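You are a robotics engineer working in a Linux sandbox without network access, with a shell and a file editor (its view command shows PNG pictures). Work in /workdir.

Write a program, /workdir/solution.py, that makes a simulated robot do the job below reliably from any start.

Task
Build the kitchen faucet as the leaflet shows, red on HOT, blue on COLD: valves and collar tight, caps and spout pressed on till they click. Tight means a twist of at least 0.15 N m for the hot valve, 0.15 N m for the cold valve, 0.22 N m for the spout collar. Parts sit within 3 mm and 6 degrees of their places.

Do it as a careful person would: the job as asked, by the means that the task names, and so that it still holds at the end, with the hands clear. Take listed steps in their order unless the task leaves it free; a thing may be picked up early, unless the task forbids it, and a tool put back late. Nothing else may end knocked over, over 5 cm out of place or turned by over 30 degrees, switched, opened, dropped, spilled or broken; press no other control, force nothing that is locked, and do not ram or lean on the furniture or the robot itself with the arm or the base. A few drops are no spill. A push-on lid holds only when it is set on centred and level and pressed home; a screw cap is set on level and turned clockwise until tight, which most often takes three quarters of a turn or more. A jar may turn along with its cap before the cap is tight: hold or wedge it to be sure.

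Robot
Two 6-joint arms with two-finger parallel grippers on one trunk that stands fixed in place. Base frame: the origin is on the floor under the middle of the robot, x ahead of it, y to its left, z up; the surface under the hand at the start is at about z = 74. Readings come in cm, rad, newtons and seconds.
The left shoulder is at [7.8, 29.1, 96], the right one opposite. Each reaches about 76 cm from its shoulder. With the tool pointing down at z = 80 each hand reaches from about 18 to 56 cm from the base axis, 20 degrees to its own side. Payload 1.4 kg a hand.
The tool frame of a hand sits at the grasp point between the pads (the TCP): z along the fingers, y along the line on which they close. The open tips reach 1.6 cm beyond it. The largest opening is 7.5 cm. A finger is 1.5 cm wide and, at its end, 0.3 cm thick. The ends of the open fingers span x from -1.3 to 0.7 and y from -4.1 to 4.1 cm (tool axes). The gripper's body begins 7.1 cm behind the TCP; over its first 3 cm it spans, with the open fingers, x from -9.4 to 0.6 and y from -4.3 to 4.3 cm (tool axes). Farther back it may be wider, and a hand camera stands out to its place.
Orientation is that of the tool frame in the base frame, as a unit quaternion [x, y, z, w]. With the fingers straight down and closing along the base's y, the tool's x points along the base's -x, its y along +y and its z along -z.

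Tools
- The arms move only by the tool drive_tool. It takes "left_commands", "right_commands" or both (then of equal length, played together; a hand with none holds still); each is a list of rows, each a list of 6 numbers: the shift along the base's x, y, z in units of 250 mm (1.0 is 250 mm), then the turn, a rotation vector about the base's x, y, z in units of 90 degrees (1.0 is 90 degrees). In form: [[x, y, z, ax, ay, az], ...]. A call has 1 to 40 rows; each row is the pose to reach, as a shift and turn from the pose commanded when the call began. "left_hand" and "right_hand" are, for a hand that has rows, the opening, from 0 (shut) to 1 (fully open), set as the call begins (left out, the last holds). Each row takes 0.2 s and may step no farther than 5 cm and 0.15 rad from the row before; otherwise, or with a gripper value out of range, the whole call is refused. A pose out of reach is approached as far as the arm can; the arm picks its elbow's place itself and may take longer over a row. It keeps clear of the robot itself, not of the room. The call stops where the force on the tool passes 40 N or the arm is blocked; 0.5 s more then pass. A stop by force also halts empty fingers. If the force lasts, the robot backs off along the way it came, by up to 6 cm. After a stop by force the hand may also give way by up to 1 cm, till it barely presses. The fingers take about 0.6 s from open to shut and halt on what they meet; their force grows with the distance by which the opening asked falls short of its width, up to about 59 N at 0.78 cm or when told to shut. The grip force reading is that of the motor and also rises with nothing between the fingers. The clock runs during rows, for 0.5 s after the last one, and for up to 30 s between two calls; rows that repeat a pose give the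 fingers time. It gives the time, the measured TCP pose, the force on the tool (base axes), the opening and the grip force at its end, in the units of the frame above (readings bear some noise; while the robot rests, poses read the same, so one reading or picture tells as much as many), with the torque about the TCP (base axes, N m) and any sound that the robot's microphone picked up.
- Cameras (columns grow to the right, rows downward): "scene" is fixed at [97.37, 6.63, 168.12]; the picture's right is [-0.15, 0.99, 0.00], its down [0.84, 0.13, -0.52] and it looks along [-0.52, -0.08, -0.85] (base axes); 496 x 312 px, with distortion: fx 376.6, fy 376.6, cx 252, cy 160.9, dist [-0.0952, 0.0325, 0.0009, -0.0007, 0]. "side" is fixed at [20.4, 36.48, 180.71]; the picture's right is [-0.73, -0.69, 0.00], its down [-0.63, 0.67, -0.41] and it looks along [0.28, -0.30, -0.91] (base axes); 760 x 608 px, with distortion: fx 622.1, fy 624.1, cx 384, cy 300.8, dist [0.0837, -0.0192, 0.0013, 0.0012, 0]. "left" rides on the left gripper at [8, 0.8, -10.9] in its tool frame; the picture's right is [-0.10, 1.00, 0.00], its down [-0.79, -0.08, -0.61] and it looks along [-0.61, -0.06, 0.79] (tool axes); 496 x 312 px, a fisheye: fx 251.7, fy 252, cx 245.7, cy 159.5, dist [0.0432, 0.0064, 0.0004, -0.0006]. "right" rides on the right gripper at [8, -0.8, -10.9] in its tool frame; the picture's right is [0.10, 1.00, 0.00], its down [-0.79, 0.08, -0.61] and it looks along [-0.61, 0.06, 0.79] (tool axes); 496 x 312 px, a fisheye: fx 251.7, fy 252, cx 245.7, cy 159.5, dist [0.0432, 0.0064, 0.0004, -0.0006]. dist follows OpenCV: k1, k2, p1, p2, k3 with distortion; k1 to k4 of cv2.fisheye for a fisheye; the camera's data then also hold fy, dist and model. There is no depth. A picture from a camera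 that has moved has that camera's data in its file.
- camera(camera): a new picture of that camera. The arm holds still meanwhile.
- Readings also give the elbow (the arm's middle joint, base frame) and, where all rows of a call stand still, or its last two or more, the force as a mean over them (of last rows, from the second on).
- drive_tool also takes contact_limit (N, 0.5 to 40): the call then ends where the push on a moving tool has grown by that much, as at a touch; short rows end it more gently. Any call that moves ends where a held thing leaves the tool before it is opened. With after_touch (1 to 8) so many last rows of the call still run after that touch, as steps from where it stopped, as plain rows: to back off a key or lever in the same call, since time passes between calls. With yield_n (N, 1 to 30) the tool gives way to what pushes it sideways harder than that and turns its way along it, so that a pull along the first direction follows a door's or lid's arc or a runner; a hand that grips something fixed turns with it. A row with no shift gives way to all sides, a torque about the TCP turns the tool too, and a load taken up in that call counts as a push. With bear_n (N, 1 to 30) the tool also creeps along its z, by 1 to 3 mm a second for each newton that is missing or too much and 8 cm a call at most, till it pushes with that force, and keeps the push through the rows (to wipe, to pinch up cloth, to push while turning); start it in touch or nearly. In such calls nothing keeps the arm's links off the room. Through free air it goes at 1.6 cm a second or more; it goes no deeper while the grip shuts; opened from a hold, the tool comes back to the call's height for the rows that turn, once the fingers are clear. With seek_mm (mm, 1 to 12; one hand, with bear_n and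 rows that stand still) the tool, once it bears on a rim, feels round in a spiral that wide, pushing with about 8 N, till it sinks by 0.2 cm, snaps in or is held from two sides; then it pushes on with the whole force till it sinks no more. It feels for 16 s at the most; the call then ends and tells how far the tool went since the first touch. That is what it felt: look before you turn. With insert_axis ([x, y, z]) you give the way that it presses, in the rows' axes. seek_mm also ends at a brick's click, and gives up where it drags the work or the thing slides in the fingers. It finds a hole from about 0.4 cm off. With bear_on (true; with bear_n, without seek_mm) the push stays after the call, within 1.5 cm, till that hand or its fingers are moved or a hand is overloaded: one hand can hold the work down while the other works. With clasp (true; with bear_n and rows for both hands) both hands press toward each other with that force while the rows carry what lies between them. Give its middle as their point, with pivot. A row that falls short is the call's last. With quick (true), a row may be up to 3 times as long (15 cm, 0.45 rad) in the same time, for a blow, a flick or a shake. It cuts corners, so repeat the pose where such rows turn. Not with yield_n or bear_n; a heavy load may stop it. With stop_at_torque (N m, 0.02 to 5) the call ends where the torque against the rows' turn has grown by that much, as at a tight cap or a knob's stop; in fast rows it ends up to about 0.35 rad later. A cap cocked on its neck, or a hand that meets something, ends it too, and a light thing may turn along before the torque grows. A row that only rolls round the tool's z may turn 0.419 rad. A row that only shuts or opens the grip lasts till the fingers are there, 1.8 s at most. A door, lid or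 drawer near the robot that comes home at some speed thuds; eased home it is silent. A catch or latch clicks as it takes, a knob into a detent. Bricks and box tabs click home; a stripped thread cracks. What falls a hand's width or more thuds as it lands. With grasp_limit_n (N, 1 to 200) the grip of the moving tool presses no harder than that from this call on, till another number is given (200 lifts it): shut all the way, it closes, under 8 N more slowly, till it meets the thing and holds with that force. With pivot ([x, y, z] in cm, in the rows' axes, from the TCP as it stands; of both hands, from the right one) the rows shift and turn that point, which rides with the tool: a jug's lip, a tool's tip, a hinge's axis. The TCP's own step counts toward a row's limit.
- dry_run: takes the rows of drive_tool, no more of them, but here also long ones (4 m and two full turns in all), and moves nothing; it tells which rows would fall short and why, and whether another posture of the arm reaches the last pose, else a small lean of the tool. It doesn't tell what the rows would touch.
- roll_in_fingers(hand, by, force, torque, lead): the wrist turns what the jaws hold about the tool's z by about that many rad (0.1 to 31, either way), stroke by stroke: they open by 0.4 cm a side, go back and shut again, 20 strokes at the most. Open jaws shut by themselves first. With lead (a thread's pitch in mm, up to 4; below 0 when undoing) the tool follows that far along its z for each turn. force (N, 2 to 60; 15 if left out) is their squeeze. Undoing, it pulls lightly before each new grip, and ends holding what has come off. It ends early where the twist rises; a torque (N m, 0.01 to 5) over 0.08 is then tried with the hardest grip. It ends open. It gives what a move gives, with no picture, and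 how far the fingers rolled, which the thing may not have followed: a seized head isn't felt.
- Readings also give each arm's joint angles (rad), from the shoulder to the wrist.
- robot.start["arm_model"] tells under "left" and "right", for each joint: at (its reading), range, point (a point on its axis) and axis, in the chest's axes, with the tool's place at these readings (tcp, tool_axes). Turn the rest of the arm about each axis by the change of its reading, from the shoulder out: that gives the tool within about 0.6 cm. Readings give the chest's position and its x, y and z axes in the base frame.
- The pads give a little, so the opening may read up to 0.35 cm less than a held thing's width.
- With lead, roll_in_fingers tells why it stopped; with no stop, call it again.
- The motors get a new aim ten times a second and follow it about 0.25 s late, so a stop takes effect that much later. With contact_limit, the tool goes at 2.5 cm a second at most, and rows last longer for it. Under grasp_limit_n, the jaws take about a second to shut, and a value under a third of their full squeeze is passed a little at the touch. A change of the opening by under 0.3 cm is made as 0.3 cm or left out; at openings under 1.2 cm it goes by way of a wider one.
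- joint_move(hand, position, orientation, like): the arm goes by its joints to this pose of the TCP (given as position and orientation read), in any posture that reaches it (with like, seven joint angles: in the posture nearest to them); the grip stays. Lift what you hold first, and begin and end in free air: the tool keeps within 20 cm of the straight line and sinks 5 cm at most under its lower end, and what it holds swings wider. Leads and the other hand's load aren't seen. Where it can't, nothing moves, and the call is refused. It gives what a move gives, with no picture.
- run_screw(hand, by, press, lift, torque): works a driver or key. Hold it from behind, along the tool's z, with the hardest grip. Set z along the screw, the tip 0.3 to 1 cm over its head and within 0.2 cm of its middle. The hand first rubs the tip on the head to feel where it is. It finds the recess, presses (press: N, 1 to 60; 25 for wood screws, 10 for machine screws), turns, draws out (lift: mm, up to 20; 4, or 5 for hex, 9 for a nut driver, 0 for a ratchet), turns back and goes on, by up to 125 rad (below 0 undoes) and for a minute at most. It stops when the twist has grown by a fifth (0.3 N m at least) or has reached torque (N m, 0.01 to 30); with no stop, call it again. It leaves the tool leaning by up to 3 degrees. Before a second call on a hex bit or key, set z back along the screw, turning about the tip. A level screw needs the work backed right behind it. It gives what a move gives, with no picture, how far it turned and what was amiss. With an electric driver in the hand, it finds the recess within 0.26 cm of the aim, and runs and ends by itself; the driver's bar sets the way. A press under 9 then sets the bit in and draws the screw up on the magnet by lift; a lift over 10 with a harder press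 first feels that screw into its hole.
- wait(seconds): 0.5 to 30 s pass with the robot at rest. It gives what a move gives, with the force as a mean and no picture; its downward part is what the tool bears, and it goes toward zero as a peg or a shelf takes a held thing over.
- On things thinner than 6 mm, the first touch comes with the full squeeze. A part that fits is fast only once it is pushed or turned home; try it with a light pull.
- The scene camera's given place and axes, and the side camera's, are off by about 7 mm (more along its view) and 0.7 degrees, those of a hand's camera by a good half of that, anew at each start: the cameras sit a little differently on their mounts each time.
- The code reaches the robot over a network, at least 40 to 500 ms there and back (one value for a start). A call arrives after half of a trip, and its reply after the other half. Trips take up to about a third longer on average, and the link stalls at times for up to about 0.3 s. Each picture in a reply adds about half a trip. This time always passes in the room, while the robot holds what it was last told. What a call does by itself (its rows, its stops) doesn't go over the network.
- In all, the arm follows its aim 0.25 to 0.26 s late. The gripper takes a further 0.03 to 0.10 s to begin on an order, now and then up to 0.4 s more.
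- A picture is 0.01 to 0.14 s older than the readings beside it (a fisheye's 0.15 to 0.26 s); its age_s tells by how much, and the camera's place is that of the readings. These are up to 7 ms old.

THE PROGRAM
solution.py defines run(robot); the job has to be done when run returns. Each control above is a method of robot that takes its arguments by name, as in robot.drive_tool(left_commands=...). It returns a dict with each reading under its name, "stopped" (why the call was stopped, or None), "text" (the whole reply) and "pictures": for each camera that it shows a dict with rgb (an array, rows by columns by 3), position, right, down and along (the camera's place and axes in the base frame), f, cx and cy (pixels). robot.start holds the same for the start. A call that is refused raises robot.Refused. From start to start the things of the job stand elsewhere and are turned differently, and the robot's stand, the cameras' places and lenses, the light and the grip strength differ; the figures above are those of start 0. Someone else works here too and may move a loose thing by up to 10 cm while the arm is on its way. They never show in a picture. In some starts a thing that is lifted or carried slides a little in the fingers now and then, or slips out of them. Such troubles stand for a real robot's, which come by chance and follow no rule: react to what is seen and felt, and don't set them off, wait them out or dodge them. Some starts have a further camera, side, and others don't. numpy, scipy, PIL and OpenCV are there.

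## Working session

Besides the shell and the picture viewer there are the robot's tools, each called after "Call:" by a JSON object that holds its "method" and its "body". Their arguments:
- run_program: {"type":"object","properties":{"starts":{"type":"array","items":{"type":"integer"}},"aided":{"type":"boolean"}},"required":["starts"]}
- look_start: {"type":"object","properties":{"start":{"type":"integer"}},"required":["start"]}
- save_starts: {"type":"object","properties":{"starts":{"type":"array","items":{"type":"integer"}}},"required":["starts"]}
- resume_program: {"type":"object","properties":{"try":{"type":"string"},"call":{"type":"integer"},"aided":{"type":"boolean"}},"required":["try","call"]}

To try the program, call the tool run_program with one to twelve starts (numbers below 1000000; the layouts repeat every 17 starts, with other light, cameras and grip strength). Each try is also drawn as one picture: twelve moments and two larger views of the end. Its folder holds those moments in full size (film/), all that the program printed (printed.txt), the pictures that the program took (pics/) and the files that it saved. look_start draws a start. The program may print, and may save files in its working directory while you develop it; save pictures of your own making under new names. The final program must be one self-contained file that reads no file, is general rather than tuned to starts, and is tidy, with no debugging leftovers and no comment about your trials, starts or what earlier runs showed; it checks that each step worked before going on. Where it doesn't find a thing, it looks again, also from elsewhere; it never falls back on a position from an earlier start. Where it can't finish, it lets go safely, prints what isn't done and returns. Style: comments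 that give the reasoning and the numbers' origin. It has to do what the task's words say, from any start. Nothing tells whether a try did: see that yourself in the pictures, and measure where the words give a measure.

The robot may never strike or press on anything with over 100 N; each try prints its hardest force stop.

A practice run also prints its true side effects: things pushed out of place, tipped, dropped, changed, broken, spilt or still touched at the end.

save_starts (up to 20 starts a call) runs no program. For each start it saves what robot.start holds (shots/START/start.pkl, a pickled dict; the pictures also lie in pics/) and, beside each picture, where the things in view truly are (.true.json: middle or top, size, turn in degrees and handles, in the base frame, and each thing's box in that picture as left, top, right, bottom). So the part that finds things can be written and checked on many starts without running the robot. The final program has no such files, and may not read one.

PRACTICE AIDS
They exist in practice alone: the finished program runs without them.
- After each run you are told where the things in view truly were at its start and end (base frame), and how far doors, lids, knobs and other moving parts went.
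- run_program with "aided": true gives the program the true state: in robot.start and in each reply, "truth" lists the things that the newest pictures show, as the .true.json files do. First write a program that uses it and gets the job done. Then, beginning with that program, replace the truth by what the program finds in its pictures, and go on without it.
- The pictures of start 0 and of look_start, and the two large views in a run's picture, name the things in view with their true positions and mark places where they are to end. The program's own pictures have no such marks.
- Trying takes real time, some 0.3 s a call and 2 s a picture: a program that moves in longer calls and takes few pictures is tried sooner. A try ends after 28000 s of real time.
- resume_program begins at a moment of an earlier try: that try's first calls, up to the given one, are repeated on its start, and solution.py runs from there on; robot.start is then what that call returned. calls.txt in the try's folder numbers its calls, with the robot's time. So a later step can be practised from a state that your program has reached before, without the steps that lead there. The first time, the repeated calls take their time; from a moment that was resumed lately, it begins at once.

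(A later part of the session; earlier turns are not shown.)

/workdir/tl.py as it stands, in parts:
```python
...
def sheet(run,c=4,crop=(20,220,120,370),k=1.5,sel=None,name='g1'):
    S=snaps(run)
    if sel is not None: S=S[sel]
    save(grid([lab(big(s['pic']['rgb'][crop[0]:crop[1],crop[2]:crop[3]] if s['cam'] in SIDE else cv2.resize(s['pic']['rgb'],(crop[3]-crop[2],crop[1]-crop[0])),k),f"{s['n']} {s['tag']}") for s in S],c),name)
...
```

Call:
{"method": "run_program", "body": {"starts": [8], "aided": true}}

```text
start 8: the program ran to its end; ended at 508 s after 429 calls; force stops 0; side effects: none; picture: runs/017_start8/film.png
truly, at the start (base frame, cm): jumper washer middle [18.7, 13.6, 75.4], turned -109.0 degrees; valve shroud middle [24.8, 47.0, 76.6], turned 26.0 degrees; cross handle middle [25.3, -31.0, 74.8], turned -173.0 degrees; jumper washer middle [23.4, 30.3, 75.4], turned -149.0 degrees; valve shroud middle [25.1, 18.7, 76.6], turned 65.0 degrees; cross handle middle [21.3, -9.8, 74.8], turned -75.0 degrees; spout seal middle [25.7, -7.0, 74.2], turned -61.0 degrees; hot valve middle [49.5, 36.1, 75.3], turned -97.0 degrees; hot index cap middle [24.4, 1.5, 74.8], turned 110.0 degrees; cold valve middle [42.0, 44.6, 75.3], turned 12.0 degrees; cold index cap middle [21.1, 39.2, 74.8], turned -131.0 degrees; spout collar middle [30.3, 8.2, 75.7], turned -168.0 degrees; swan neck spout middle [47.4, -27.2, 83.5], turned -91.0 degrees; valve board middle [41.5, 34.0, 75.2], turned -90.0 degrees; spout board middle [46.6, -24.2, 75.6], turned -91.0 degrees; faucet leaflet middle [65.2, 18.0, 87.3], turned -93.0 degrees
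truly, at the end (base frame, cm): jumper washer middle [18.7, 13.6, 75.4], turned -109.0 degrees; valve shroud middle [24.8, 47.0, 76.6], turned 26.0 degrees; cross handle middle [38.5, 15.2, 84.7], turned -1.0 degrees; jumper washer middle [38.5, 15.1, 80.2], turned -100.0 degrees; valve shroud middle [38.6, 15.2, 81.3], turned 111.0 degrees; cross handle middle [21.3, -9.8, 74.8], turned -75.0 degrees; spout seal middle [38.1, 4.5, 79.9], turned -69.0 degrees; hot valve middle [38.5, 15.2, 83.2], turned -41.0 degrees; hot index cap middle [38.5, 15.2, 86.5], turned 108.0 degrees; cold valve middle [42.0, 44.6, 75.3], turned 12.0 degrees; cold index cap middle [21.1, 39.2, 74.8], turned -131.0 degrees; spout collar middle [30.3, 8.2, 75.7], turned -168.0 degrees; swan neck spout middle [47.4, -27.2, 83.5], turned -91.0 degrees; valve board middle [41.5, 34.0, 75.2], turned -90.0 degrees; faucet leaflet middle [65.2, 18.0, 87.3], turned -93.0 degrees; spout board middle [46.6, -24.2, 75.6], turned -91.0 degrees
3, 0.07] w 5.9 59.0 | ([38.5, 15.2, 85.2], 0.0, 0)
[346] down: [38.45 14.77 85.58] F [-0.1, -1.3, 3.3] T [0.0, 0.02, 0.02] w 5.9 59.3 | ([38.5, 15.2, 84.7], 0.0, 0)
[347] down: [38.42 14.79 85.48] F [0.3, -1.9, 9.3] T [-0.11, 0.04, -0.02] w 5.9 59.3 | ([38.5, 15.2, 84.7], 0.0, 0)
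[349] open: [38.48 14.78 85.65] F [-0.6, 0.1, 0.1] T [-0.03, 0.03, -0.04] w 7.51 0.1 | ([38.5, 15.2, 84.7], 0.0, 0)
[351] off: [38.49 14.87 89.85] F [-0.2, 0.1, -1.1] T [0.02, -0.06, -0.02] w 7.51 0.1 | ([38.5, 15.2, 84.7], 0.0, 0)
plan hot index cap tilt 35 az 320 70 cost 0.0 3.13
[359] at: [24.1   0.93 75.71] F [0.4, 0.4, 0.9] T [0.01, 0.03, 0.01] w 3.46 0.0 | ([24.4, 1.5, 74.8], 110.0, 0)
[360] shut: [24.05  0.83 75.67] F [0.4, 0.4, 0.2] T [0.01, 0.0, -0.01] w 1.87 58.7 | ([24.4, 1.5, 74.8], 110.0, 1)
[362] up: [24.1   0.91 81.51] F [1.3, 0.5, -1.0] T [-0.02, 0.03, 0.0] w 1.87 58.9 | ([24.4, 1.5, 80.6], 110.0, 1)
[368] over: [38.29 14.63 88.3 ] F [1.4, 2.1, 0.3] T [0.01, 0.0, 0.0] w 1.87 59.1 | ([38.4, 15.2, 87.4], 110.0, 1)
[371] servo: [38.44 14.63 88.32] F [-2.3, -1.5, 0.4] T [-0.01, -0.02, 0.0] w 1.87 59.3 | ([38.5, 15.2, 87.5], 110.0, 1)
378 off [ 0.01 -0.06] plain: sank 0.5 at [ 0.01 -0.06] tilt 1 F [-0.2, -0.2, -0.9]
386 off [0.11 0.04] plain: sank 1.0 at [ 0.01 -0.06] tilt 1 F [-0.7, -0.6, 1.0]
395 off [0.01 0.14] plain: sank 0.2 at [0.01 0.04] tilt 1 F [-1.3, -5.3, 13.4]
405 off [0.01 0.04] plain: sank 0.6 at [ 0.01 -0.06] tilt 1 F [0.4, -0.8, 2.6]
413 off [ 0.01 -0.26] plain: sank 0.5 at [ 0.01 -0.06] tilt 1 F [-1.3, -2.6, -0.4]
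[420] down: [38.21 14.82 88.02] F [0.7, -0.4, 3.1] T [0.01, 0.0, 0.0] w 1.87 59.2 | ([38.5, 15.2, 87.2], 110.0, 1)
[421] down: [38.23 14.78 87.64] F [0.8, 0.0, 0.5] T [0.01, 0.0, -0.01] w 1.87 60.2 | ([38.5, 15.2, 86.8], 110.0, 1)
[422] down: [38.23 14.79 87.37] F [-0.3, -2.3, 5.1] T [-0.04, 0.0, 0.0] w 1.87 59.0 | ([38.5, 15.2, 86.6], 110.0, 1)
[423] down: [38.21 14.74 87.22] F [-0.9, -2.3, 11.2] T [-0.05, 0.03, 0.05] w 1.87 58.8 | ([38.5, 15.1, 86.5], 109.0, 1) heard: snap
[424] down: [38.23 14.68 87.13] F [-2.4, -3.7, 14.9] T [-0.19, 0.01, 0.02] w 1.87 58.9 | ([38.5, 15.1, 86.5], 109.0, 1)
[425] down: [38.22 14.71 87.04] F [-3.7, -5.3, 17.7] T [-0.13, 0.01, -0.01] w 1.87 59.1 | ([38.5, 15.1, 86.5], 109.0, 1)
[427] open: [38.24 14.7  87.37] F [0.6, -0.3, -0.2] T [-0.02, -0.06, 0.0] w 3.37 0.0 | ([38.5, 15.2, 86.5], 108.0, 0)
[429] off: [38.43 14.89 90.56] F [-1.2, -1.3, -0.3] T [0.04, 0.04, -0.01] w 3.37 0.1 | ([38.5, 15.2, 86.5], 108.0, 0)
```

```bash
cd /workdir; cut -c1-200 runs/017_start8/printed.txt | sed 's/ T \[[^]]*\]//' | grep -v -e "at:" -e "up:" -e "servo:" -e "open:" -e "over:"| awk '!/down:/ || ++n%3==0' | head -90; python - <<'E'
from tl import *
sheet('017',c=7,crop=(30,230,140,350),k=1)
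E
```

```text
plan spout seal tilt 15 az 120 50 cost 0.27 0.0
[7] touch: [25.56 -7.32 75.95] F [-0.6, -0.4, 0.5] w 4.61 0.0 | ([25.7, -7.0, 74.2], -61.0, 0)
[8] touch: [25.56 -7.32 75.81] F [-0.3, 0.0, 0.1] w 4.61 0.0 | ([25.7, -7.0, 74.2], -61.0, 0)
[9] touch: [25.64 -7.33 75.62] F [-0.8, 0.5, 1.1] w 4.61 0.0 | ([25.7, -7.0, 74.2], -61.0, 0)
[10] touch: [25.62 -7.31 75.54] F [-2.0, -0.3, 5.8] w 4.59 0.1 | ([25.7, -7.0, 74.2], -61.0, 0)
[11] back: [25.56 -7.24 75.6 ] F [0.3, -1.4, 0.7] w 4.61 0.2 | ([25.7, -7.0, 74.2], -61.0, 0)
[12] shut: [25.55 -7.24 75.59] F [-0.2, 0.1, -0.1] w 3.4 0.0 | ([25.7, -7.0, 74.2], -61.0, 0)
[14] shut: [25.62 -7.17 75.63] F [-0.5, -1.4, 0.1] w 3.01 0.5 | ([25.8, -7.0, 74.3], -60.0, 0)
[16] shut: [25.62 -7.17 75.63] F [0.3, -0.3, 0.1] w 2.74 1.6 | ([25.8, -7.0, 74.3], -60.0, 0)
[26] 3.1: [38.49  4.73 82.69] F [0.5, 1.0, -0.9] w 3.13 0.2 | ([38.0, 4.5, 79.9], -69.0, 61)
33 off [-0.39 -0.51] plain: sank 0.0 at [-0.39 -0.51] tilt 61 F [-1.1, -2.3, 0.2]
44 off [-0.39 -0.51] plain: sank 0.0 at [-0.39 -0.51] tilt 61 F [0.6, 0.6, 0.9]
54 off [-0.39 -0.51] plain: sank 0.0 at [-0.39 -0.51] tilt 61 F [-1.6, -1.1, 0.7]
[66] down: [39.71  6.28 81.38] F [-1.6, -0.2, 0.2] w 3.13 0.0 | ([38.1, 4.5, 79.9], -69.0, 61)
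[70] off: [39.76  6.33 85.94] F [0.7, -0.1, -0.5] w 4.64 0.1 | ([38.1, 4.5, 79.9], -69.0, 61)
plan jumper washer tilt 15 az 80 340 cost 0.0 0.0
[78] shut: [23.33 30.41 77.  ] F [0.0, 0.0, -0.2] w 0.49 35.9 | ([23.7, 30.4, 75.4], -149.0, 0)
91 off [0.01 0.04] plain: sank 1.1 at [0.01 0.04] tilt 1 F [-0.4, 0.0, 1.5]
98 off [0.11 0.04] plain: sank 0.7 at [ 0.21 -0.06] tilt 1 F [-2.2, 0.5, 10.9]
lost
[105] off: [38.9  14.86 88.29] F [-0.6, -0.2, -0.4] w 1.6 0.1 | ([38.5, 15.1, 80.2], -97.0, 0)
plan hot valve tilt -45 az 0 80 cost 0.0 0.0
[114] shut: [49.11 33.67 75.73] F [1.1, -1.4, 1.2] w 0.68 59.0 | ([49.7, 36.1, 75.3], -71.0, 90)
129 off [0.01 0.04] plain: sank 2.1 at [0.01 0.04] tilt 0 F [0.6, -0.5, 0.0]
136 off [0.11 0.04] plain: sank 2.1 at [0.01 0.04] tilt 0 F [-0.4, -2.7, -0.6]
146 off [0.01 0.24] plain: sank 2.0 at [0.01 0.04] tilt 2 F [-0.5, -1.1, -1.5]
151 off [-0.19  0.04] plain: sank 1.5 at [-0.29 -0.16] tilt 1 F [-0.2, 1.3, 3.9]
157 off [ 0.01 -0.26] plain: sank 1.7 at [ 0.01 -0.26] tilt 1 F [-0.9, 3.4, 5.2]
[168] down: [38.32 15.93 87.62] F [-0.1, 0.3, 0.0] w 0.68 59.3 | ([38.4, 15.2, 85.0], 80.0, 1)
[171] down: [38.38 15.91 86.08] F [-1.4, -0.8, -1.2] w 0.68 58.9 | ([38.5, 15.2, 83.4], 81.0, 1)
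[177] off: [38.33 15.66 90.06] F [-0.5, -0.5, -1.2] w 2.48 0.0 | ([38.5, 15.2, 83.3], 81.0, 0)
181 102.0 [38.5, 15.2, 83.2] [0.0, -0.03, -0.04] [0.4, -0.9, 1.7] 2.56 stopped in row 17 (left hand): the torque grew by the amount asked; the commanded pose is now the measured one
   -35.0 [0.09, -0.25, 0.13] 2.56 
   -37.0 [0.11, -0.18, 0.11] 2.56 
   -40.0 [0.28, 0.23, 0.11] 2.56 
plan valve shroud tilt 10 az 230 340 cost 0.0 0.0
[195] shut: [24.94 18.85 76.78] F [-0.2, 0.1, 0.5] w 4.05 35.2 | ([25.4, 18.9, 76.6], 67.0, 0)
[209] down: [38.19 15.04 85.93] F [-0.9, -0.6, -0.4] w 4.03 34.9 | ([38.6, 15.0, 85.8], 112.0, 1)
217 off [0.11 0.04] plain: sank 3.1 at [0.01 0.04] tilt 0 F [-0.3, 0.4, -1.0]
226 off [0.01 0.24] plain: sank 3.1 at [0.01 0.04] tilt 1 F [0.0, -0.8, -0.5]
235 off [-0.29 -0.06] plain: sank 3.2 at [ 0.01 -0.06] tilt 1 F [0.8, 1.2, -0.2]
244 off [ 0.01 -0.36] plain: sank 3.2 at [ 0.01 -0.06] tilt 1 F [-0.1, 1.7, -1.4]
[257] down: [38.16 15.24 81.92] F [-1.0, 0.1, -1.3] w 4.03 35.6 | ([38.6, 15.2, 81.8], 112.0, 0)
[263] off: [38.24 15.18 85.74] F [-0.8, 0.0, -1.1] w 5.54 0.2 | ([38.6, 15.2, 81.3], 112.0, 0)
plan cross handle tilt 35 az 90 90 cost 0.0 0.28
[271] shut: [ 25.15 -30.58  75.65] F [-0.4, 1.3, 6.2] w 5.9 59.1 | ([25.7, -31.0, 74.8], -173.0, 0)
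293 off [ 0.01 -0.06] plain: sank 1.3 at [ 0.01 -0.06] tilt 0 F [1.0, 1.1, -1.2]
302 off [ 0.01 -0.16] plain: sank 1.1 at [ 0.01 -0.06] tilt 0 F [0.2, 0.5, 0.8]
313 off [-0.09  0.24] plain: sank 0.0 at [-0.09  0.24] tilt 1 F [-0.3, -3.0, 13.5]
323 off [-0.19  0.04] plain: sank 1.3 at [0.01 0.04] tilt 1 F [0.6, 0.5, 0.7]
332 off [ 0.01 -0.16] plain: sank 0.9 at [ 0.01 -0.06] tilt 1 F [-0.2, 1.1, 0.8]
[341] down: [38.46 14.77 88.05] F [-0.3, 0.7, -0.4] w 5.9 59.3 | ([38.5, 15.2, 87.2], 0.0, 0)
[344] down: [38.46 14.79 86.58] F [0.1, -1.0, 0.2] w 5.9 58.8 | ([38.5, 15.2, 85.7], 0.0, 0)
[347] down: [38.42 14.79 85.48] F [0.3, -1.9, 9.3] w 5.9 59.3 | ([38.5, 15.2, 84.7], 0.0, 0)
[351] off: [38.49 14.87 89.85] F [-0.2, 0.1, -1.1] w 7.51 0.1 | ([38.5, 15.2, 84.7], 0.0, 0)
plan hot index cap tilt 35 az 320 70 cost 0.0 3.13
[360] shut: [24.05  0.83 75.67] F [0.4, 0.4, 0.2] w 1.87 58.7 | ([24.4, 1.5, 74.8], 110.0, 1)
378 off [ 0.01 -0.06] plain: sank 0.5 at [ 0.01 -0.06] tilt 1 F [-0.2, -0.2, -0.9]
386 off [0.11 0.04] plain: sank 1.0 at [ 0.01 -0.06] tilt 1 F [-0.7, -0.6, 1.0]
395 off [0.01 0.14] plain: sank 0.2 at [0.01 0.04] tilt 1 F [-1.3, -5.3, 13.4]
405 off [0.01 0.04] plain: sank 0.6 at [ 0.01 -0.06] tilt 1 F [0.4, -0.8, 2.6]
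413 off [ 0.01 -0.26] plain: sank 0.5 at [ 0.01 -0.06] tilt 1 F [-1.3, -2.6, -0.4]
[422] down: [38.23 14.79 87.37] F [-0.3, -2.3, 5.1] w 1.87 59.0 | ([38.5, 15.2, 86.6], 110.0, 1)
[425] down: [38.22 14.71 87.04] F [-3.7, -5.3, 17.7] w 1.87 59.1 | ([38.5, 15.1, 86.5], 109.0, 1)
[429] off: [38.43 14.89 90.56] F [-1.2, -1.3, -0.3] w 3.37 0.1 | ([38.5, 15.2, 86.5], 108.0, 0)
```

View /workdir/v/g1.png

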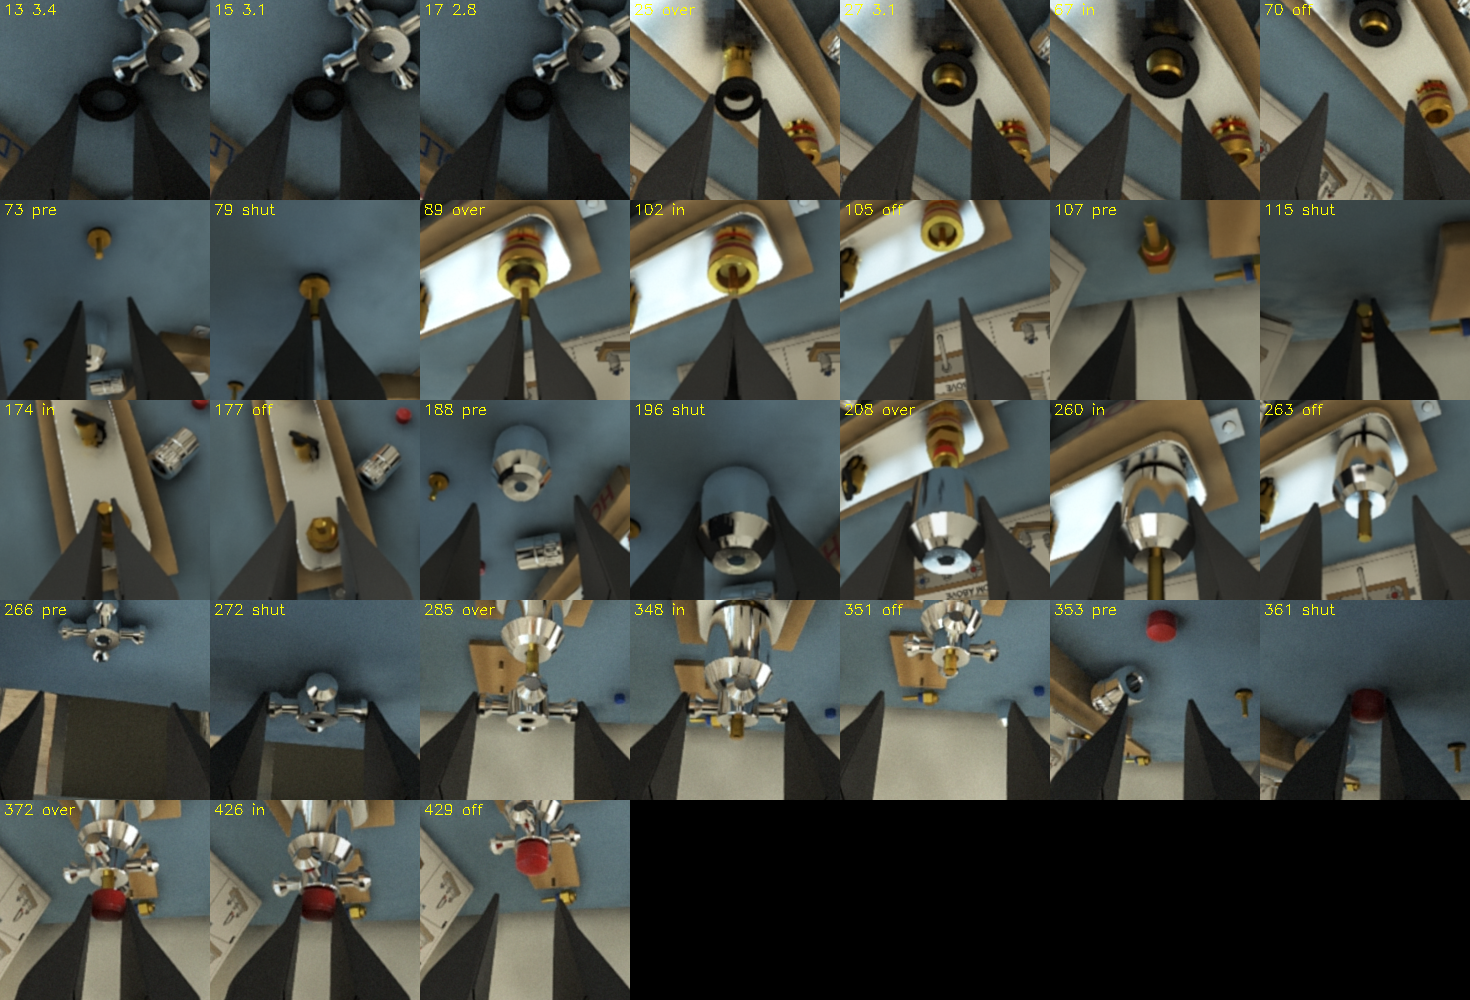

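```bash
cd /workdir; ls; ls src dev runs; cat mk.sh
```

```text
dev
mk.sh
pics
runs
shots
solution.py
src
start0
tl.py
v
dev:
ba.py
base.py
col.py
col2.py
col3.py
e1.py
e2.py
e3.py
e4.py
e5.py
e6.py
em.py
exp.py
f1.py
f2.py
f3.py
f4.py
f5.py
f6.py
f7.py
x.py

runs:
002_start4
003_start0
004_start0
005_start8
006_start0
006_start3
006_start5
007_start4
008_start8
009_start0
010_start8
011_start8
012_start8
013_start8
014_start8
015_start8
016_start8
017_start8

src:
10_geo.py
20_arm.py
30_plan.py
#!/bin/bash
# mk.sh exp : experiment build
cd /workdir; cat src/10_geo.py src/20_arm.py src/30_plan.py dev/x.py dev/$1.py > solution.py
```

```bash
cd /workdir; cat src/10_geo.py src/20_arm.py
```

```text
import math

import cv2
import numpy as np
from scipy import ndimage
from scipy.optimize import least_squares
from scipy.spatial.transform import Rotation

TABLE = 74.0
UP = np.array([0.0, 0.0, 1.0])
X, Y, Z = 0, 1, 2


# ------------------------------------------------------------------ poses
# A pose is a 4 x 4 matrix. Most helpers also take stacks of them.

def unit(v):
    v = np.asarray(v, float)
    return v / (np.linalg.norm(v, axis=-1, keepdims=True) + 1e-12)


def shift(x=0.0, y=0.0, z=0.0):
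    x, y, z = np.broadcast_arrays(x, y, z)
    T = np.tile(np.eye(4), x.shape + (1, 1))
    T[..., 0, 3], T[..., 1, 3], T[..., 2, 3] = x, y, z
    return T


def spin(axis, angle):
    angle = np.asarray(angle, float)
    T = np.tile(np.eye(4), angle.shape + (1, 1))
    i, j = (axis + 1) % 3, (axis + 2) % 3
    T[..., i, i] = T[..., j, j] = np.cos(angle)
    T[..., j, i], T[..., i, j] = np.sin(angle), -np.sin(angle)
    return T


def frame(position, rotvec=(0.0, 0.0, 0.0)):
    T = shift(*position)
    T[:3, :3] = cv2.Rodrigues(np.array(rotvec, float))[0]
    return T


def place_of(T):
    return T[..., :3, 3]


def rotvec_between(A, B):
    """The turn, about the base's axes, that takes pose A to pose B."""
    return Rotation.from_matrix(B[..., :3, :3] @ np.swapaxes(A[..., :3, :3], -1, -2)).as_rotvec()


def inverse(T):
    return np.linalg.inv(T)


def carry(T, points):
    """Points given in frame T, in the frame that T is given in."""
    return np.asarray(points, float) @ np.swapaxes(T[..., :3, :3], -1, -2) + (
        T[:3, 3] if T.ndim == 2 else T[..., None, :3, 3])


def moved(T, step, rotvec=(0.0, 0.0, 0.0)):
    """Pose T shifted along, and turned in place about, the base's axes."""
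    return frame(place_of(T) + step, rotvec) @ shift(*-place_of(T)) @ T


def raised(T, height):
    return shift(z=height) @ T


def wrap(angle, period=2 * math.pi):
    return (angle + period / 2) % period - period / 2


def heading(v):
    return math.atan2(v[1], v[0])


def distance(a, b):
    return float(np.linalg.norm(np.asarray(a, float) - b))


DOWN = np.diag([-1.0, 1.0, -1.0, 1.0])


def pointing(azimuth, tilt):
    """Tool with its fingers down, leaning by tilt toward azimuth, camera on the other side."""
    return spin(Z, azimuth) @ spin(Y, -np.asarray(tilt, float)) @ DOWN


# ------------------------------------------------------------------ arm geometry
# Lengths and ranges are those of robot.start["arm_model"], without its dummy joint.

SIDES = {"left": 1.0, "right": -1.0}
JOINT_RANGE = np.array([[-2.583, 3.019], [-1.536, 2.059], [0.035, 3.054],
                        [-1.536, 1.536], [0.035, 3.107], [-2.059, 2.059]])
UPPER_ARM, FOREARM, FOREARM_BEND = 26.4, math.hypot(24.5, 6.0), math.atan2(6.0, 24.5)
WRIST_LINK = 7.4
WRIST_TO_TCP = np.array([4.4, 0.0, 16.63])


def arm_base(side):
    return np.array([6.0, 30.0 * side, 96.0])


def wrist_link(side, q):
    """Frame of the link between the wrist's pitch and yaw joints, at the yaw joint."""
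    q = np.moveaxis(np.asarray(q, float), -1, 0)
    return (shift(*arm_base(side)) @ spin(Z, -side * q[0]) @ shift(2.0) @ spin(Y, q[1])
            @ shift(z=UPPER_ARM) @ spin(Y, q[2] - math.pi / 2) @ shift(24.5, 0.0, 6.0)
            @ spin(Y, q[3] - math.pi / 2) @ shift(z=-WRIST_LINK))


def forward(side, q):
    q = np.asarray(q, float)
    return (wrist_link(side, q) @ spin(X, side * (q[..., 4] - math.pi / 2))
            @ spin(Z, side * q[..., 5]) @ DOWN @ shift(*WRIST_TO_TCP))


def solve_joints(side, T):
    """Elbow-up joint angles for tool pose T, and how many cm the arm could still stretch."""
    wrist = place_of(T) - T[..., :3, :3] @ WRIST_TO_TCP - arm_base(side)
    azimuth = np.arctan2(wrist[..., 1], wrist[..., 0])
    hand = spin(Z, -azimuth) @ T @ DOWN
    yaw = -np.arcsin(np.clip(hand[..., 1, 2], -1, 1))
    pitch = np.arctan2(hand[..., 0, 2], hand[..., 2, 2])
    rest = spin(X, -yaw) @ spin(Y, -pitch) @ hand
    roll = np.arctan2(rest[..., 1, 0], rest[..., 0, 0])
    out = np.hypot(wrist[..., 0], wrist[..., 1]) - 2.0 + WRIST_LINK * np.sin(pitch)
    up = wrist[..., 2] + WRIST_LINK * np.cos(pitch)
    span = np.hypot(out, up)
    bend = np.arccos(np.clip((span ** 2 - UPPER_ARM ** 2 - FOREARM ** 2) / (2 * UPPER_ARM * FOREARM), -1, 1))
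    shoulder = np.arctan2(out, up) - np.arctan2(FOREARM * np.sin(bend), UPPER_ARM + FOREARM * np.cos(bend))
    elbow = bend + FOREARM_BEND
    q = np.stack([-side * azimuth, shoulder, elbow, pitch - shoulder - elbow + math.pi,
                  side * yaw + math.pi / 2, side * roll], -1)
    return q, UPPER_ARM + FOREARM - span


def joint_room(side, T):
    """How far (rad) pose T is from the arm's limits; 10 cm of stretch count as one rad."""
    q, stretch = solve_joints(side, T)
    return np.minimum(np.minimum(q - JOINT_RANGE[:, 0], JOINT_RANGE[:, 1] - q).min(-1), stretch / 10)


# ------------------------------------------------------------------ moving an arm

FULL_OPENING = 7.5
# Set-up errors of an arm, as one vector: joint zero offsets (degrees), sag of the joints
# under the arm's weight (degrees at full lever), shift (cm) and turn (degrees) of its camera.
OFFSETS, SAG, CAMERA_SHIFT, CAMERA_TURN = slice(0, 6), slice(6, 10), slice(10, 13), slice(13, 16)
ERROR_SPREAD = np.r_[[1.5] * 6, [0.4] * 4, [0.3] * 3, [0.6] * 3]


def joint_errors(q, errors):
    """True minus read joint angles."""
    upper = q[..., 1]
    fore = upper + q[..., 2] - math.pi / 2
    hand = fore + q[..., 3] - math.pi / 2
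    # Horizontal levers (cm) of the three links, weighted by the mass that each joint bears.
    r1, r2, r3 = UPPER_ARM * np.sin(upper), 24.5 * np.cos(fore) + 6 * np.sin(fore), -12 * np.sin(hand)
    load = np.stack([(r1 + 0.7 * r2 + 0.3 * r3) / 30, (r2 + 0.5 * r3) / 25, r3 / 12,
                     np.cos(q[..., 4]) * np.cos(hand)], -1)
    degrees = errors[OFFSETS] + np.zeros_like(q)
    degrees[..., 1:5] += errors[SAG] * load
    return np.radians(degrees)


class Rig:
    """Makes the robot's calls and keeps its latest readings."""

    def __init__(self, robot):
        self.robot, self.readings = robot, robot.start

    def call(self, name, **arguments):
        reply = getattr(self.robot, name)(**arguments)
        if "clock" in reply:
            self.readings = reply
        return reply


class Arm:
    """One arm. Its methods take and give true poses; the readings' errors are dealt with here."""

    def __init__(self, rig, name):
        self.rig, self.name, self.side = rig, name, SIDES[name]
        self.errors = np.zeros(len(ERROR_SPREAD))
        self.aim = self.read_pose()          # the pose last commanded, as the robot reckons it
        self.opening = self.width

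    def reading(self, what):
        return self.rig.readings[f"{self.name}_{what}"]

    def read_pose(self):
        return frame(self.reading("position"), Rotation.from_quat(self.reading("orientation")).as_rotvec())

    def to_true(self, T):
        q = solve_joints(self.side, T)[0]
        return forward(self.side, q + joint_errors(q, self.errors))

    def to_read(self, T):
        q = solve_joints(self.side, T)[0]
        return forward(self.side, q - joint_errors(q, self.errors))

    @property
    def pose(self):
        return self.to_true(self.read_pose())

    @property
    def width(self):
        return self.reading("gripper_width")

    def room(self, T):
        """joint_room for true poses; the limits apply to the read angles."""
        q, stretch = solve_joints(self.side, T)
        q = q - joint_errors(q, self.errors)
        inside = np.minimum(q - JOINT_RANGE[:, 0], JOINT_RANGE[:, 1] - q).min(-1)
        return np.minimum(inside, stretch / 10)

    def rows(self, poses):
        steps = (place_of(poses) - place_of(self.aim)) / 25
        return np.c_[steps, rotvec_between(self.aim, poses) / (math.pi / 2)].tolist()

    def send(self, poses, opening=None, **how):
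        """One drive_tool call through these read poses. Tells whether it got to the last."""
        how[f"{self.name}_commands"] = self.rows(poses)
        if opening is not None:
            self.opening = min(opening, FULL_OPENING)
            how[f"{self.name}_hand"] = self.opening / FULL_OPENING
        reply = self.rig.call("drive_tool", **how)
        arrived = not reply["stopped"] and "out of reach" not in reply["text"]
        # After a stop or a call that feels its way, the robot goes on from where it is.
        self.aim = poses[-1] if arrived and "bear_n" not in how else self.read_pose()
        return arrived

    def drive(self, goals, step=3.0, turn=0.12, rest=0, **how):
        """Go through the true poses in straight lines, by step cm and turn rad a row at most."""
        poses, last = [], self.aim
        for goal in self.to_read(np.reshape(goals, (-1, 4, 4))):
            way, about = place_of(goal) - place_of(last), rotvec_between(last, goal)
            count = max(1, math.ceil(max(np.linalg.norm(way) / step, np.linalg.norm(about) / turn)))
            poses += [moved(last, way * k / count, about * k / count) for k in range(1, count + 1)]
            last = goal
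        poses = np.array(poses + [last] * rest)
        while len(poses):
            # A row's turn is counted from the call's start, so keep that under half a turn.
            too_far = np.linalg.norm(rotvec_between(self.aim, poses[:40]), axis=1) > 2.8
            count = int(np.argmax(too_far)) if too_far.any() else 40
            if not self.send(poses[:count], **how):
                return False
            poses = poses[count:]
        return True

    def hold_still(self, rows, **how):
        return self.send(np.tile(self.aim, (rows, 1, 1)), **how)

    def nudge(self, way, about=(0.0, 0.0, 0.0), **how):
        """Move from the commanded pose, so that the joints' lag is kept as it is."""
        return self.drive(moved(self.to_true(self.aim), way, about), **how)

    def settle(self, goal, within=0.07):
        """The soft joints stop a millimetre or more off their aim: take that out."""
        for _ in range(4):
            way, about = place_of(goal) - place_of(self.pose), rotvec_between(self.pose, goal)
            if np.linalg.norm(way) < within and np.linalg.norm(about) < 0.012:
                break
            self.nudge(0.8 * way, 0.8 * about)
```

```bash
cd /workdir; cat src/30_plan.py; cat tl.py
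```

```text
# ------------------------------------------------------------------ keeping clear

class Solid:
    """A box, or a cylinder round its z, given by the pose of its middle and its half sizes."""

    def __init__(self, pose, half, is_round=False):
        self.pose, self.half, self.is_round = pose, np.array(half, float), is_round

    def gap(self, points):
        local = np.abs((points - place_of(self.pose)) @ self.pose[:3, :3])
        if self.is_round:
            local[..., 0], local[..., 1] = np.hypot(local[..., 0], local[..., 1]), 0.0
        beyond = local - self.half
        return np.linalg.norm(np.maximum(beyond, 0), axis=-1) + np.minimum(beyond.max(-1), 0)


def block(pose, half_x, half_y, low, high):
    return Solid(pose @ shift(z=(low + high) / 2), (half_x, half_y, (high - low) / 2))


def drum(pose, radius, low, high):
    return Solid(pose @ shift(z=(low + high) / 2), (radius, radius, (high - low) / 2), True)


# The shelf that the arms stand on, and their shoulders, as the fixed cameras show them.
PLATFORM = block(shift(3.5), 11.8, 44.0, 80.2, 86.1)
SHOULDERS = [drum(shift(6.0, 30.0 * side), 6.0, 86.0, 104.0) for side in SIDES.values()]

# A finger is a triangular plate. Rows: tool z, x of its far edge, its thickness (cm).
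FINGER = np.array([[1.6, -0.55, 0.3], [0.8, -1.3, 0.5], [0.0, -2.1, 0.7], [-1.0, -3.2, 0.95],
                   [-2.0, -4.3, 1.2], [-3.0, -5.6, 1.5], [-4.0, -7.0, 1.8], [-5.0, -10.0, 2.1],
                   [-6.3, -10.0, 2.4]])
FINGER_NEAR_EDGE = 0.65


def hand_shape(side, opening):
    """The gripper as points with radii, in its tool frame."""
    balls = []
    for z, far, thick in FINGER:
        across = np.linspace(far, FINGER_NEAR_EDGE, 2 + int(-far / 1.6))
        for sign in (-1, 1):
            balls += [(x, sign * (opening / 2 + thick), z, 0) for x in across]
            balls += [(x, sign * opening / 2, z, 0) for x in across[[0, -1]]]
    balls += [(x, y, -8.3, 1.3) for x in np.linspace(-8.4, -0.6, 5) for y in (-3.1, -1, 1, 3.1)]
    balls += [(-4.4, 0, z, 3.0) for z in (-11, -14, -17, -20)]
    balls += [(x, 0.4 * side, -12, 0.6) for x in (0, 2, 4, 6)] + [(8.7, 0.8 * side, -11.8, 1.7)]
    balls = np.array(balls, float)
    return balls[:, :3], balls[:, 3]


WRIST_BALLS = np.array([[3.0, 0, 0, 3.4], [6.0, 0, 0, 3.4], [4.0, 0, 4.0, 3.4], [0, 0, 7.4, 4.5]])


def gaps(arm, poses, opening, solids, load=None):
    """Least distance of hand, wrist and load (tool-frame balls) to each solid, for each pose.

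    Two more columns give it for the platform and, the fingertips left out, for the table."""
    points, radii = hand_shape(arm.side, opening)
    if load is not None:
        points, radii = np.r_[points, load[:, :3]], np.r_[radii, load[:, 3]]
    tips = np.r_[points[:, 2] > -0.5, [False] * len(WRIST_BALLS)]
    wrist = wrist_link(arm.side, solve_joints(arm.side, poses)[0])
    cloud = np.concatenate([carry(poses, points), carry(wrist, WRIST_BALLS[:, :3])], 1)
    radii = np.r_[radii, WRIST_BALLS[:, 3]]
    middles = carry(poses, [[-2.0, 0.0, -9.0]])[:, 0]
    result = np.full((len(poses), len(solids) + 2), 9.0)
    for k, solid in enumerate(solids + [PLATFORM]):
        near = solid.gap(middles) < 24
        if near.any():
            result[near, k] = (solid.gap(cloud[near]) - radii).min(1)
    result[:, -1] = (cloud[..., 2] - radii - TABLE)[:, ~tips].min(1)
    return result


def strain(arm, poses, opening, solids, load=None):
    """What speaks against each pose: 0 if roomy, some units if tight, infinite if out of reach."""
    poses = np.asarray(poses)
    flat = poses.reshape(-1, 4, 4)
    room = arm.room(flat)
    cost = np.full(len(flat), np.inf)
    able = room > 0.04
    if able.any():
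        gap = gaps(arm, flat[able], opening, solids + SHOULDERS, load)
        gap[:, -2] -= 1.5       # the robot itself refuses to come within 2 to 3 cm of its platform
        cost[able] = ((np.maximum(1.2 - gap, 0) ** 2).sum(1) + 20 * np.maximum(0.3 - gap, 0).sum(1)
                      + 10 * np.maximum(0.3 - room[able], 0) ** 2)
    return cost.reshape(poses.shape[:-2])


def route(arm, start, goal, solids, load=None):
    """Poses from start to goal: up, across by the joints and down, as low as is clear."""
    def joints_at(T, height):
        q = solve_joints(arm.side, raised(T, max(0.0, height - T[2, 3])))[0]
        return np.clip(q, JOINT_RANGE[:, 0] + 0.06, JOINT_RANGE[:, 1] - 0.06)

    ends = solve_joints(arm.side, np.array([start, goal]))[0]
    best = None
    for height in (0, 86, 90, 94, 98, 103, 108, 114):
        corners = [ends[0], joints_at(start, height), joints_at(goal, height), ends[1]]
        legs = [np.linspace(a, b, 2 + int(np.abs(b - a).max() / 0.06))[1:] for a, b in zip(corners, corners[1:])]
        poses = forward(arm.side, np.concatenate(legs))
        gap = gaps(arm, poses, arm.opening, solids + SHOULDERS, load)
        gap[:, -2] -= 1.5
        gap = np.minimum(gap.min(1), poses[:, 2, 3] - TABLE - 3)
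        # The ends may be tight; the need for room grows with the distance from them.
        from_ends = np.minimum(*[np.linalg.norm(place_of(poses) - place_of(T), axis=1)
                                 + 10 * np.linalg.norm(rotvec_between(T, poses), axis=1) for T in (start, goal)])
        lack = np.maximum(np.minimum(0.5 + 0.3 * from_ends, 2.5) - gap, 0).max()
        if best is None or lack < best[0] - 0.1:
            best = lack, poses
        if lack < 0.1:
            break
    return thinned(start, best[1])


def thinned(start, poses):
    """Leave out poses while the steps stay under 3 cm and 0.12 rad, the rows' usual size."""
    kept, last = [], start
    for pose, following in zip(poses, poses[1:]):
        if distance(place_of(last), place_of(following)) > 3 or np.linalg.norm(rotvec_between(last, following)) > 0.12:
            kept.append(pose)
            last = pose
    return np.array(kept + [poses[-1]])
import pickle,json,numpy as np,cv2,glob,os
from PIL import Image
def st(i): return pickle.load(open(f'/workdir/shots/{i}/start.pkl','rb'))
def tr(i):
    out=[]
    for f in sorted(glob.glob(f'/workdir/shots/{i}/pics/*.true.json')):
        for t in json.load(open(f))['things']:
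            if not any(o['name']==t['name'] and o['centre']==t['centre'] for o in out): out.append(t)
    return out
def save(a,n,s=1):
    a=np.asarray(a)
    if s!=1: a=cv2.resize(a,None,fx=s,fy=s,interpolation=cv2.INTER_CUBIC)
    Image.fromarray(a.astype(np.uint8)).save('/workdir/v/'+n+'.png')
def grid(ims,c):
    h=max(i.shape[0] for i in ims);w=max(i.shape[1] for i in ims)
    r=(len(ims)+c-1)//c
    o=np.zeros((r*h,c*w,3),np.uint8)
    for k,i in enumerate(ims):
        if i.ndim==2: i=np.dstack([i]*3)
        o[k//c*h:k//c*h+i.shape[0],k%c*w:k%c*w+i.shape[1]]=i
    return o
import sys; sys.path.insert(0,'/workdir/dev')
def snaps(run):
    d=glob.glob(f'/workdir/runs/{run}*')[0]
    return [pickle.load(open(f,'rb')) for f in sorted(glob.glob(d+'/snap*.pkl'))]
def lab(im,t):
    im=np.ascontiguousarray(im).copy(); cv2.putText(im,str(t),(3,14),0,0.5,(255,255,0),1); return im
from base import *
def draw(im,cam,P,s,col=(255,0,255),line=False):
    uv=(cam.proj(P)+0.5)*s-0.5
    if line: cv2.polylines(im,[np.round(uv*16).astype(np.int32)],False,col,1,cv2.LINE_AA,4)
    else:
        for u in uv.reshape(-1,2): cv2.circle(im,tuple(np.round(u*16).astype(int).tolist()),24,col,-1,cv2.LINE_AA,4)
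def big(im,s): return cv2.resize(im,None,fx=s,fy=s,interpolation=cv2.INTER_CUBIC)
def circ(c,r,n=40): 
    a=np.linspace(0,2*np.pi,n); return np.array(c)+r*np.c_[np.cos(a),np.sin(a),0*a]
def ortho(c,z,x0,x1,y0,y1,k):
    y,x=np.meshgrid(np.arange(y1,y0,-1/k),np.arange(x1,x0,-1/k))
    uv=c.proj(np.dstack([x,y,0*x+z])).astype(np.float32); return cv2.remap(c.rgb,uv[...,0],uv[...,1],cv2.INTER_CUBIC)
def sheet(run,c=4,crop=(20,220,120,370),k=1.5,sel=None,name='g1'):
    S=snaps(run)
    if sel is not None: S=S[sel]
    save(grid([lab(big(s['pic']['rgb'][crop[0]:crop[1],crop[2]:crop[3]] if s['cam'] in SIDE else cv2.resize(s['pic']['rgb'],(crop[3]-crop[2],crop[1]-crop[0])),k),f"{s['n']} {s['tag']}") for s in S],c),name)
G={}; exec(open('/workdir/src/10_geo.py').read()+open('/workdir/src/20_arm.py').read(),G)
DQ8={'left':[-1.29,-0.01,0.33,0.31,-2.68,-1.11],'right':[0.51,-0.03,0.53,-0.39,1.51,1.03]}
def cam8(s):
    h=s['cam']; c=Cam(s['pic']); p,R=pose(s['r'],h); p2,R2=fk(h,ik(h,p,R)[0]+np.radians(DQ8[h]))
    c.p=p2+R2@R.T@(c.p-p); c.R=R2@R.T@c.R; return c
```

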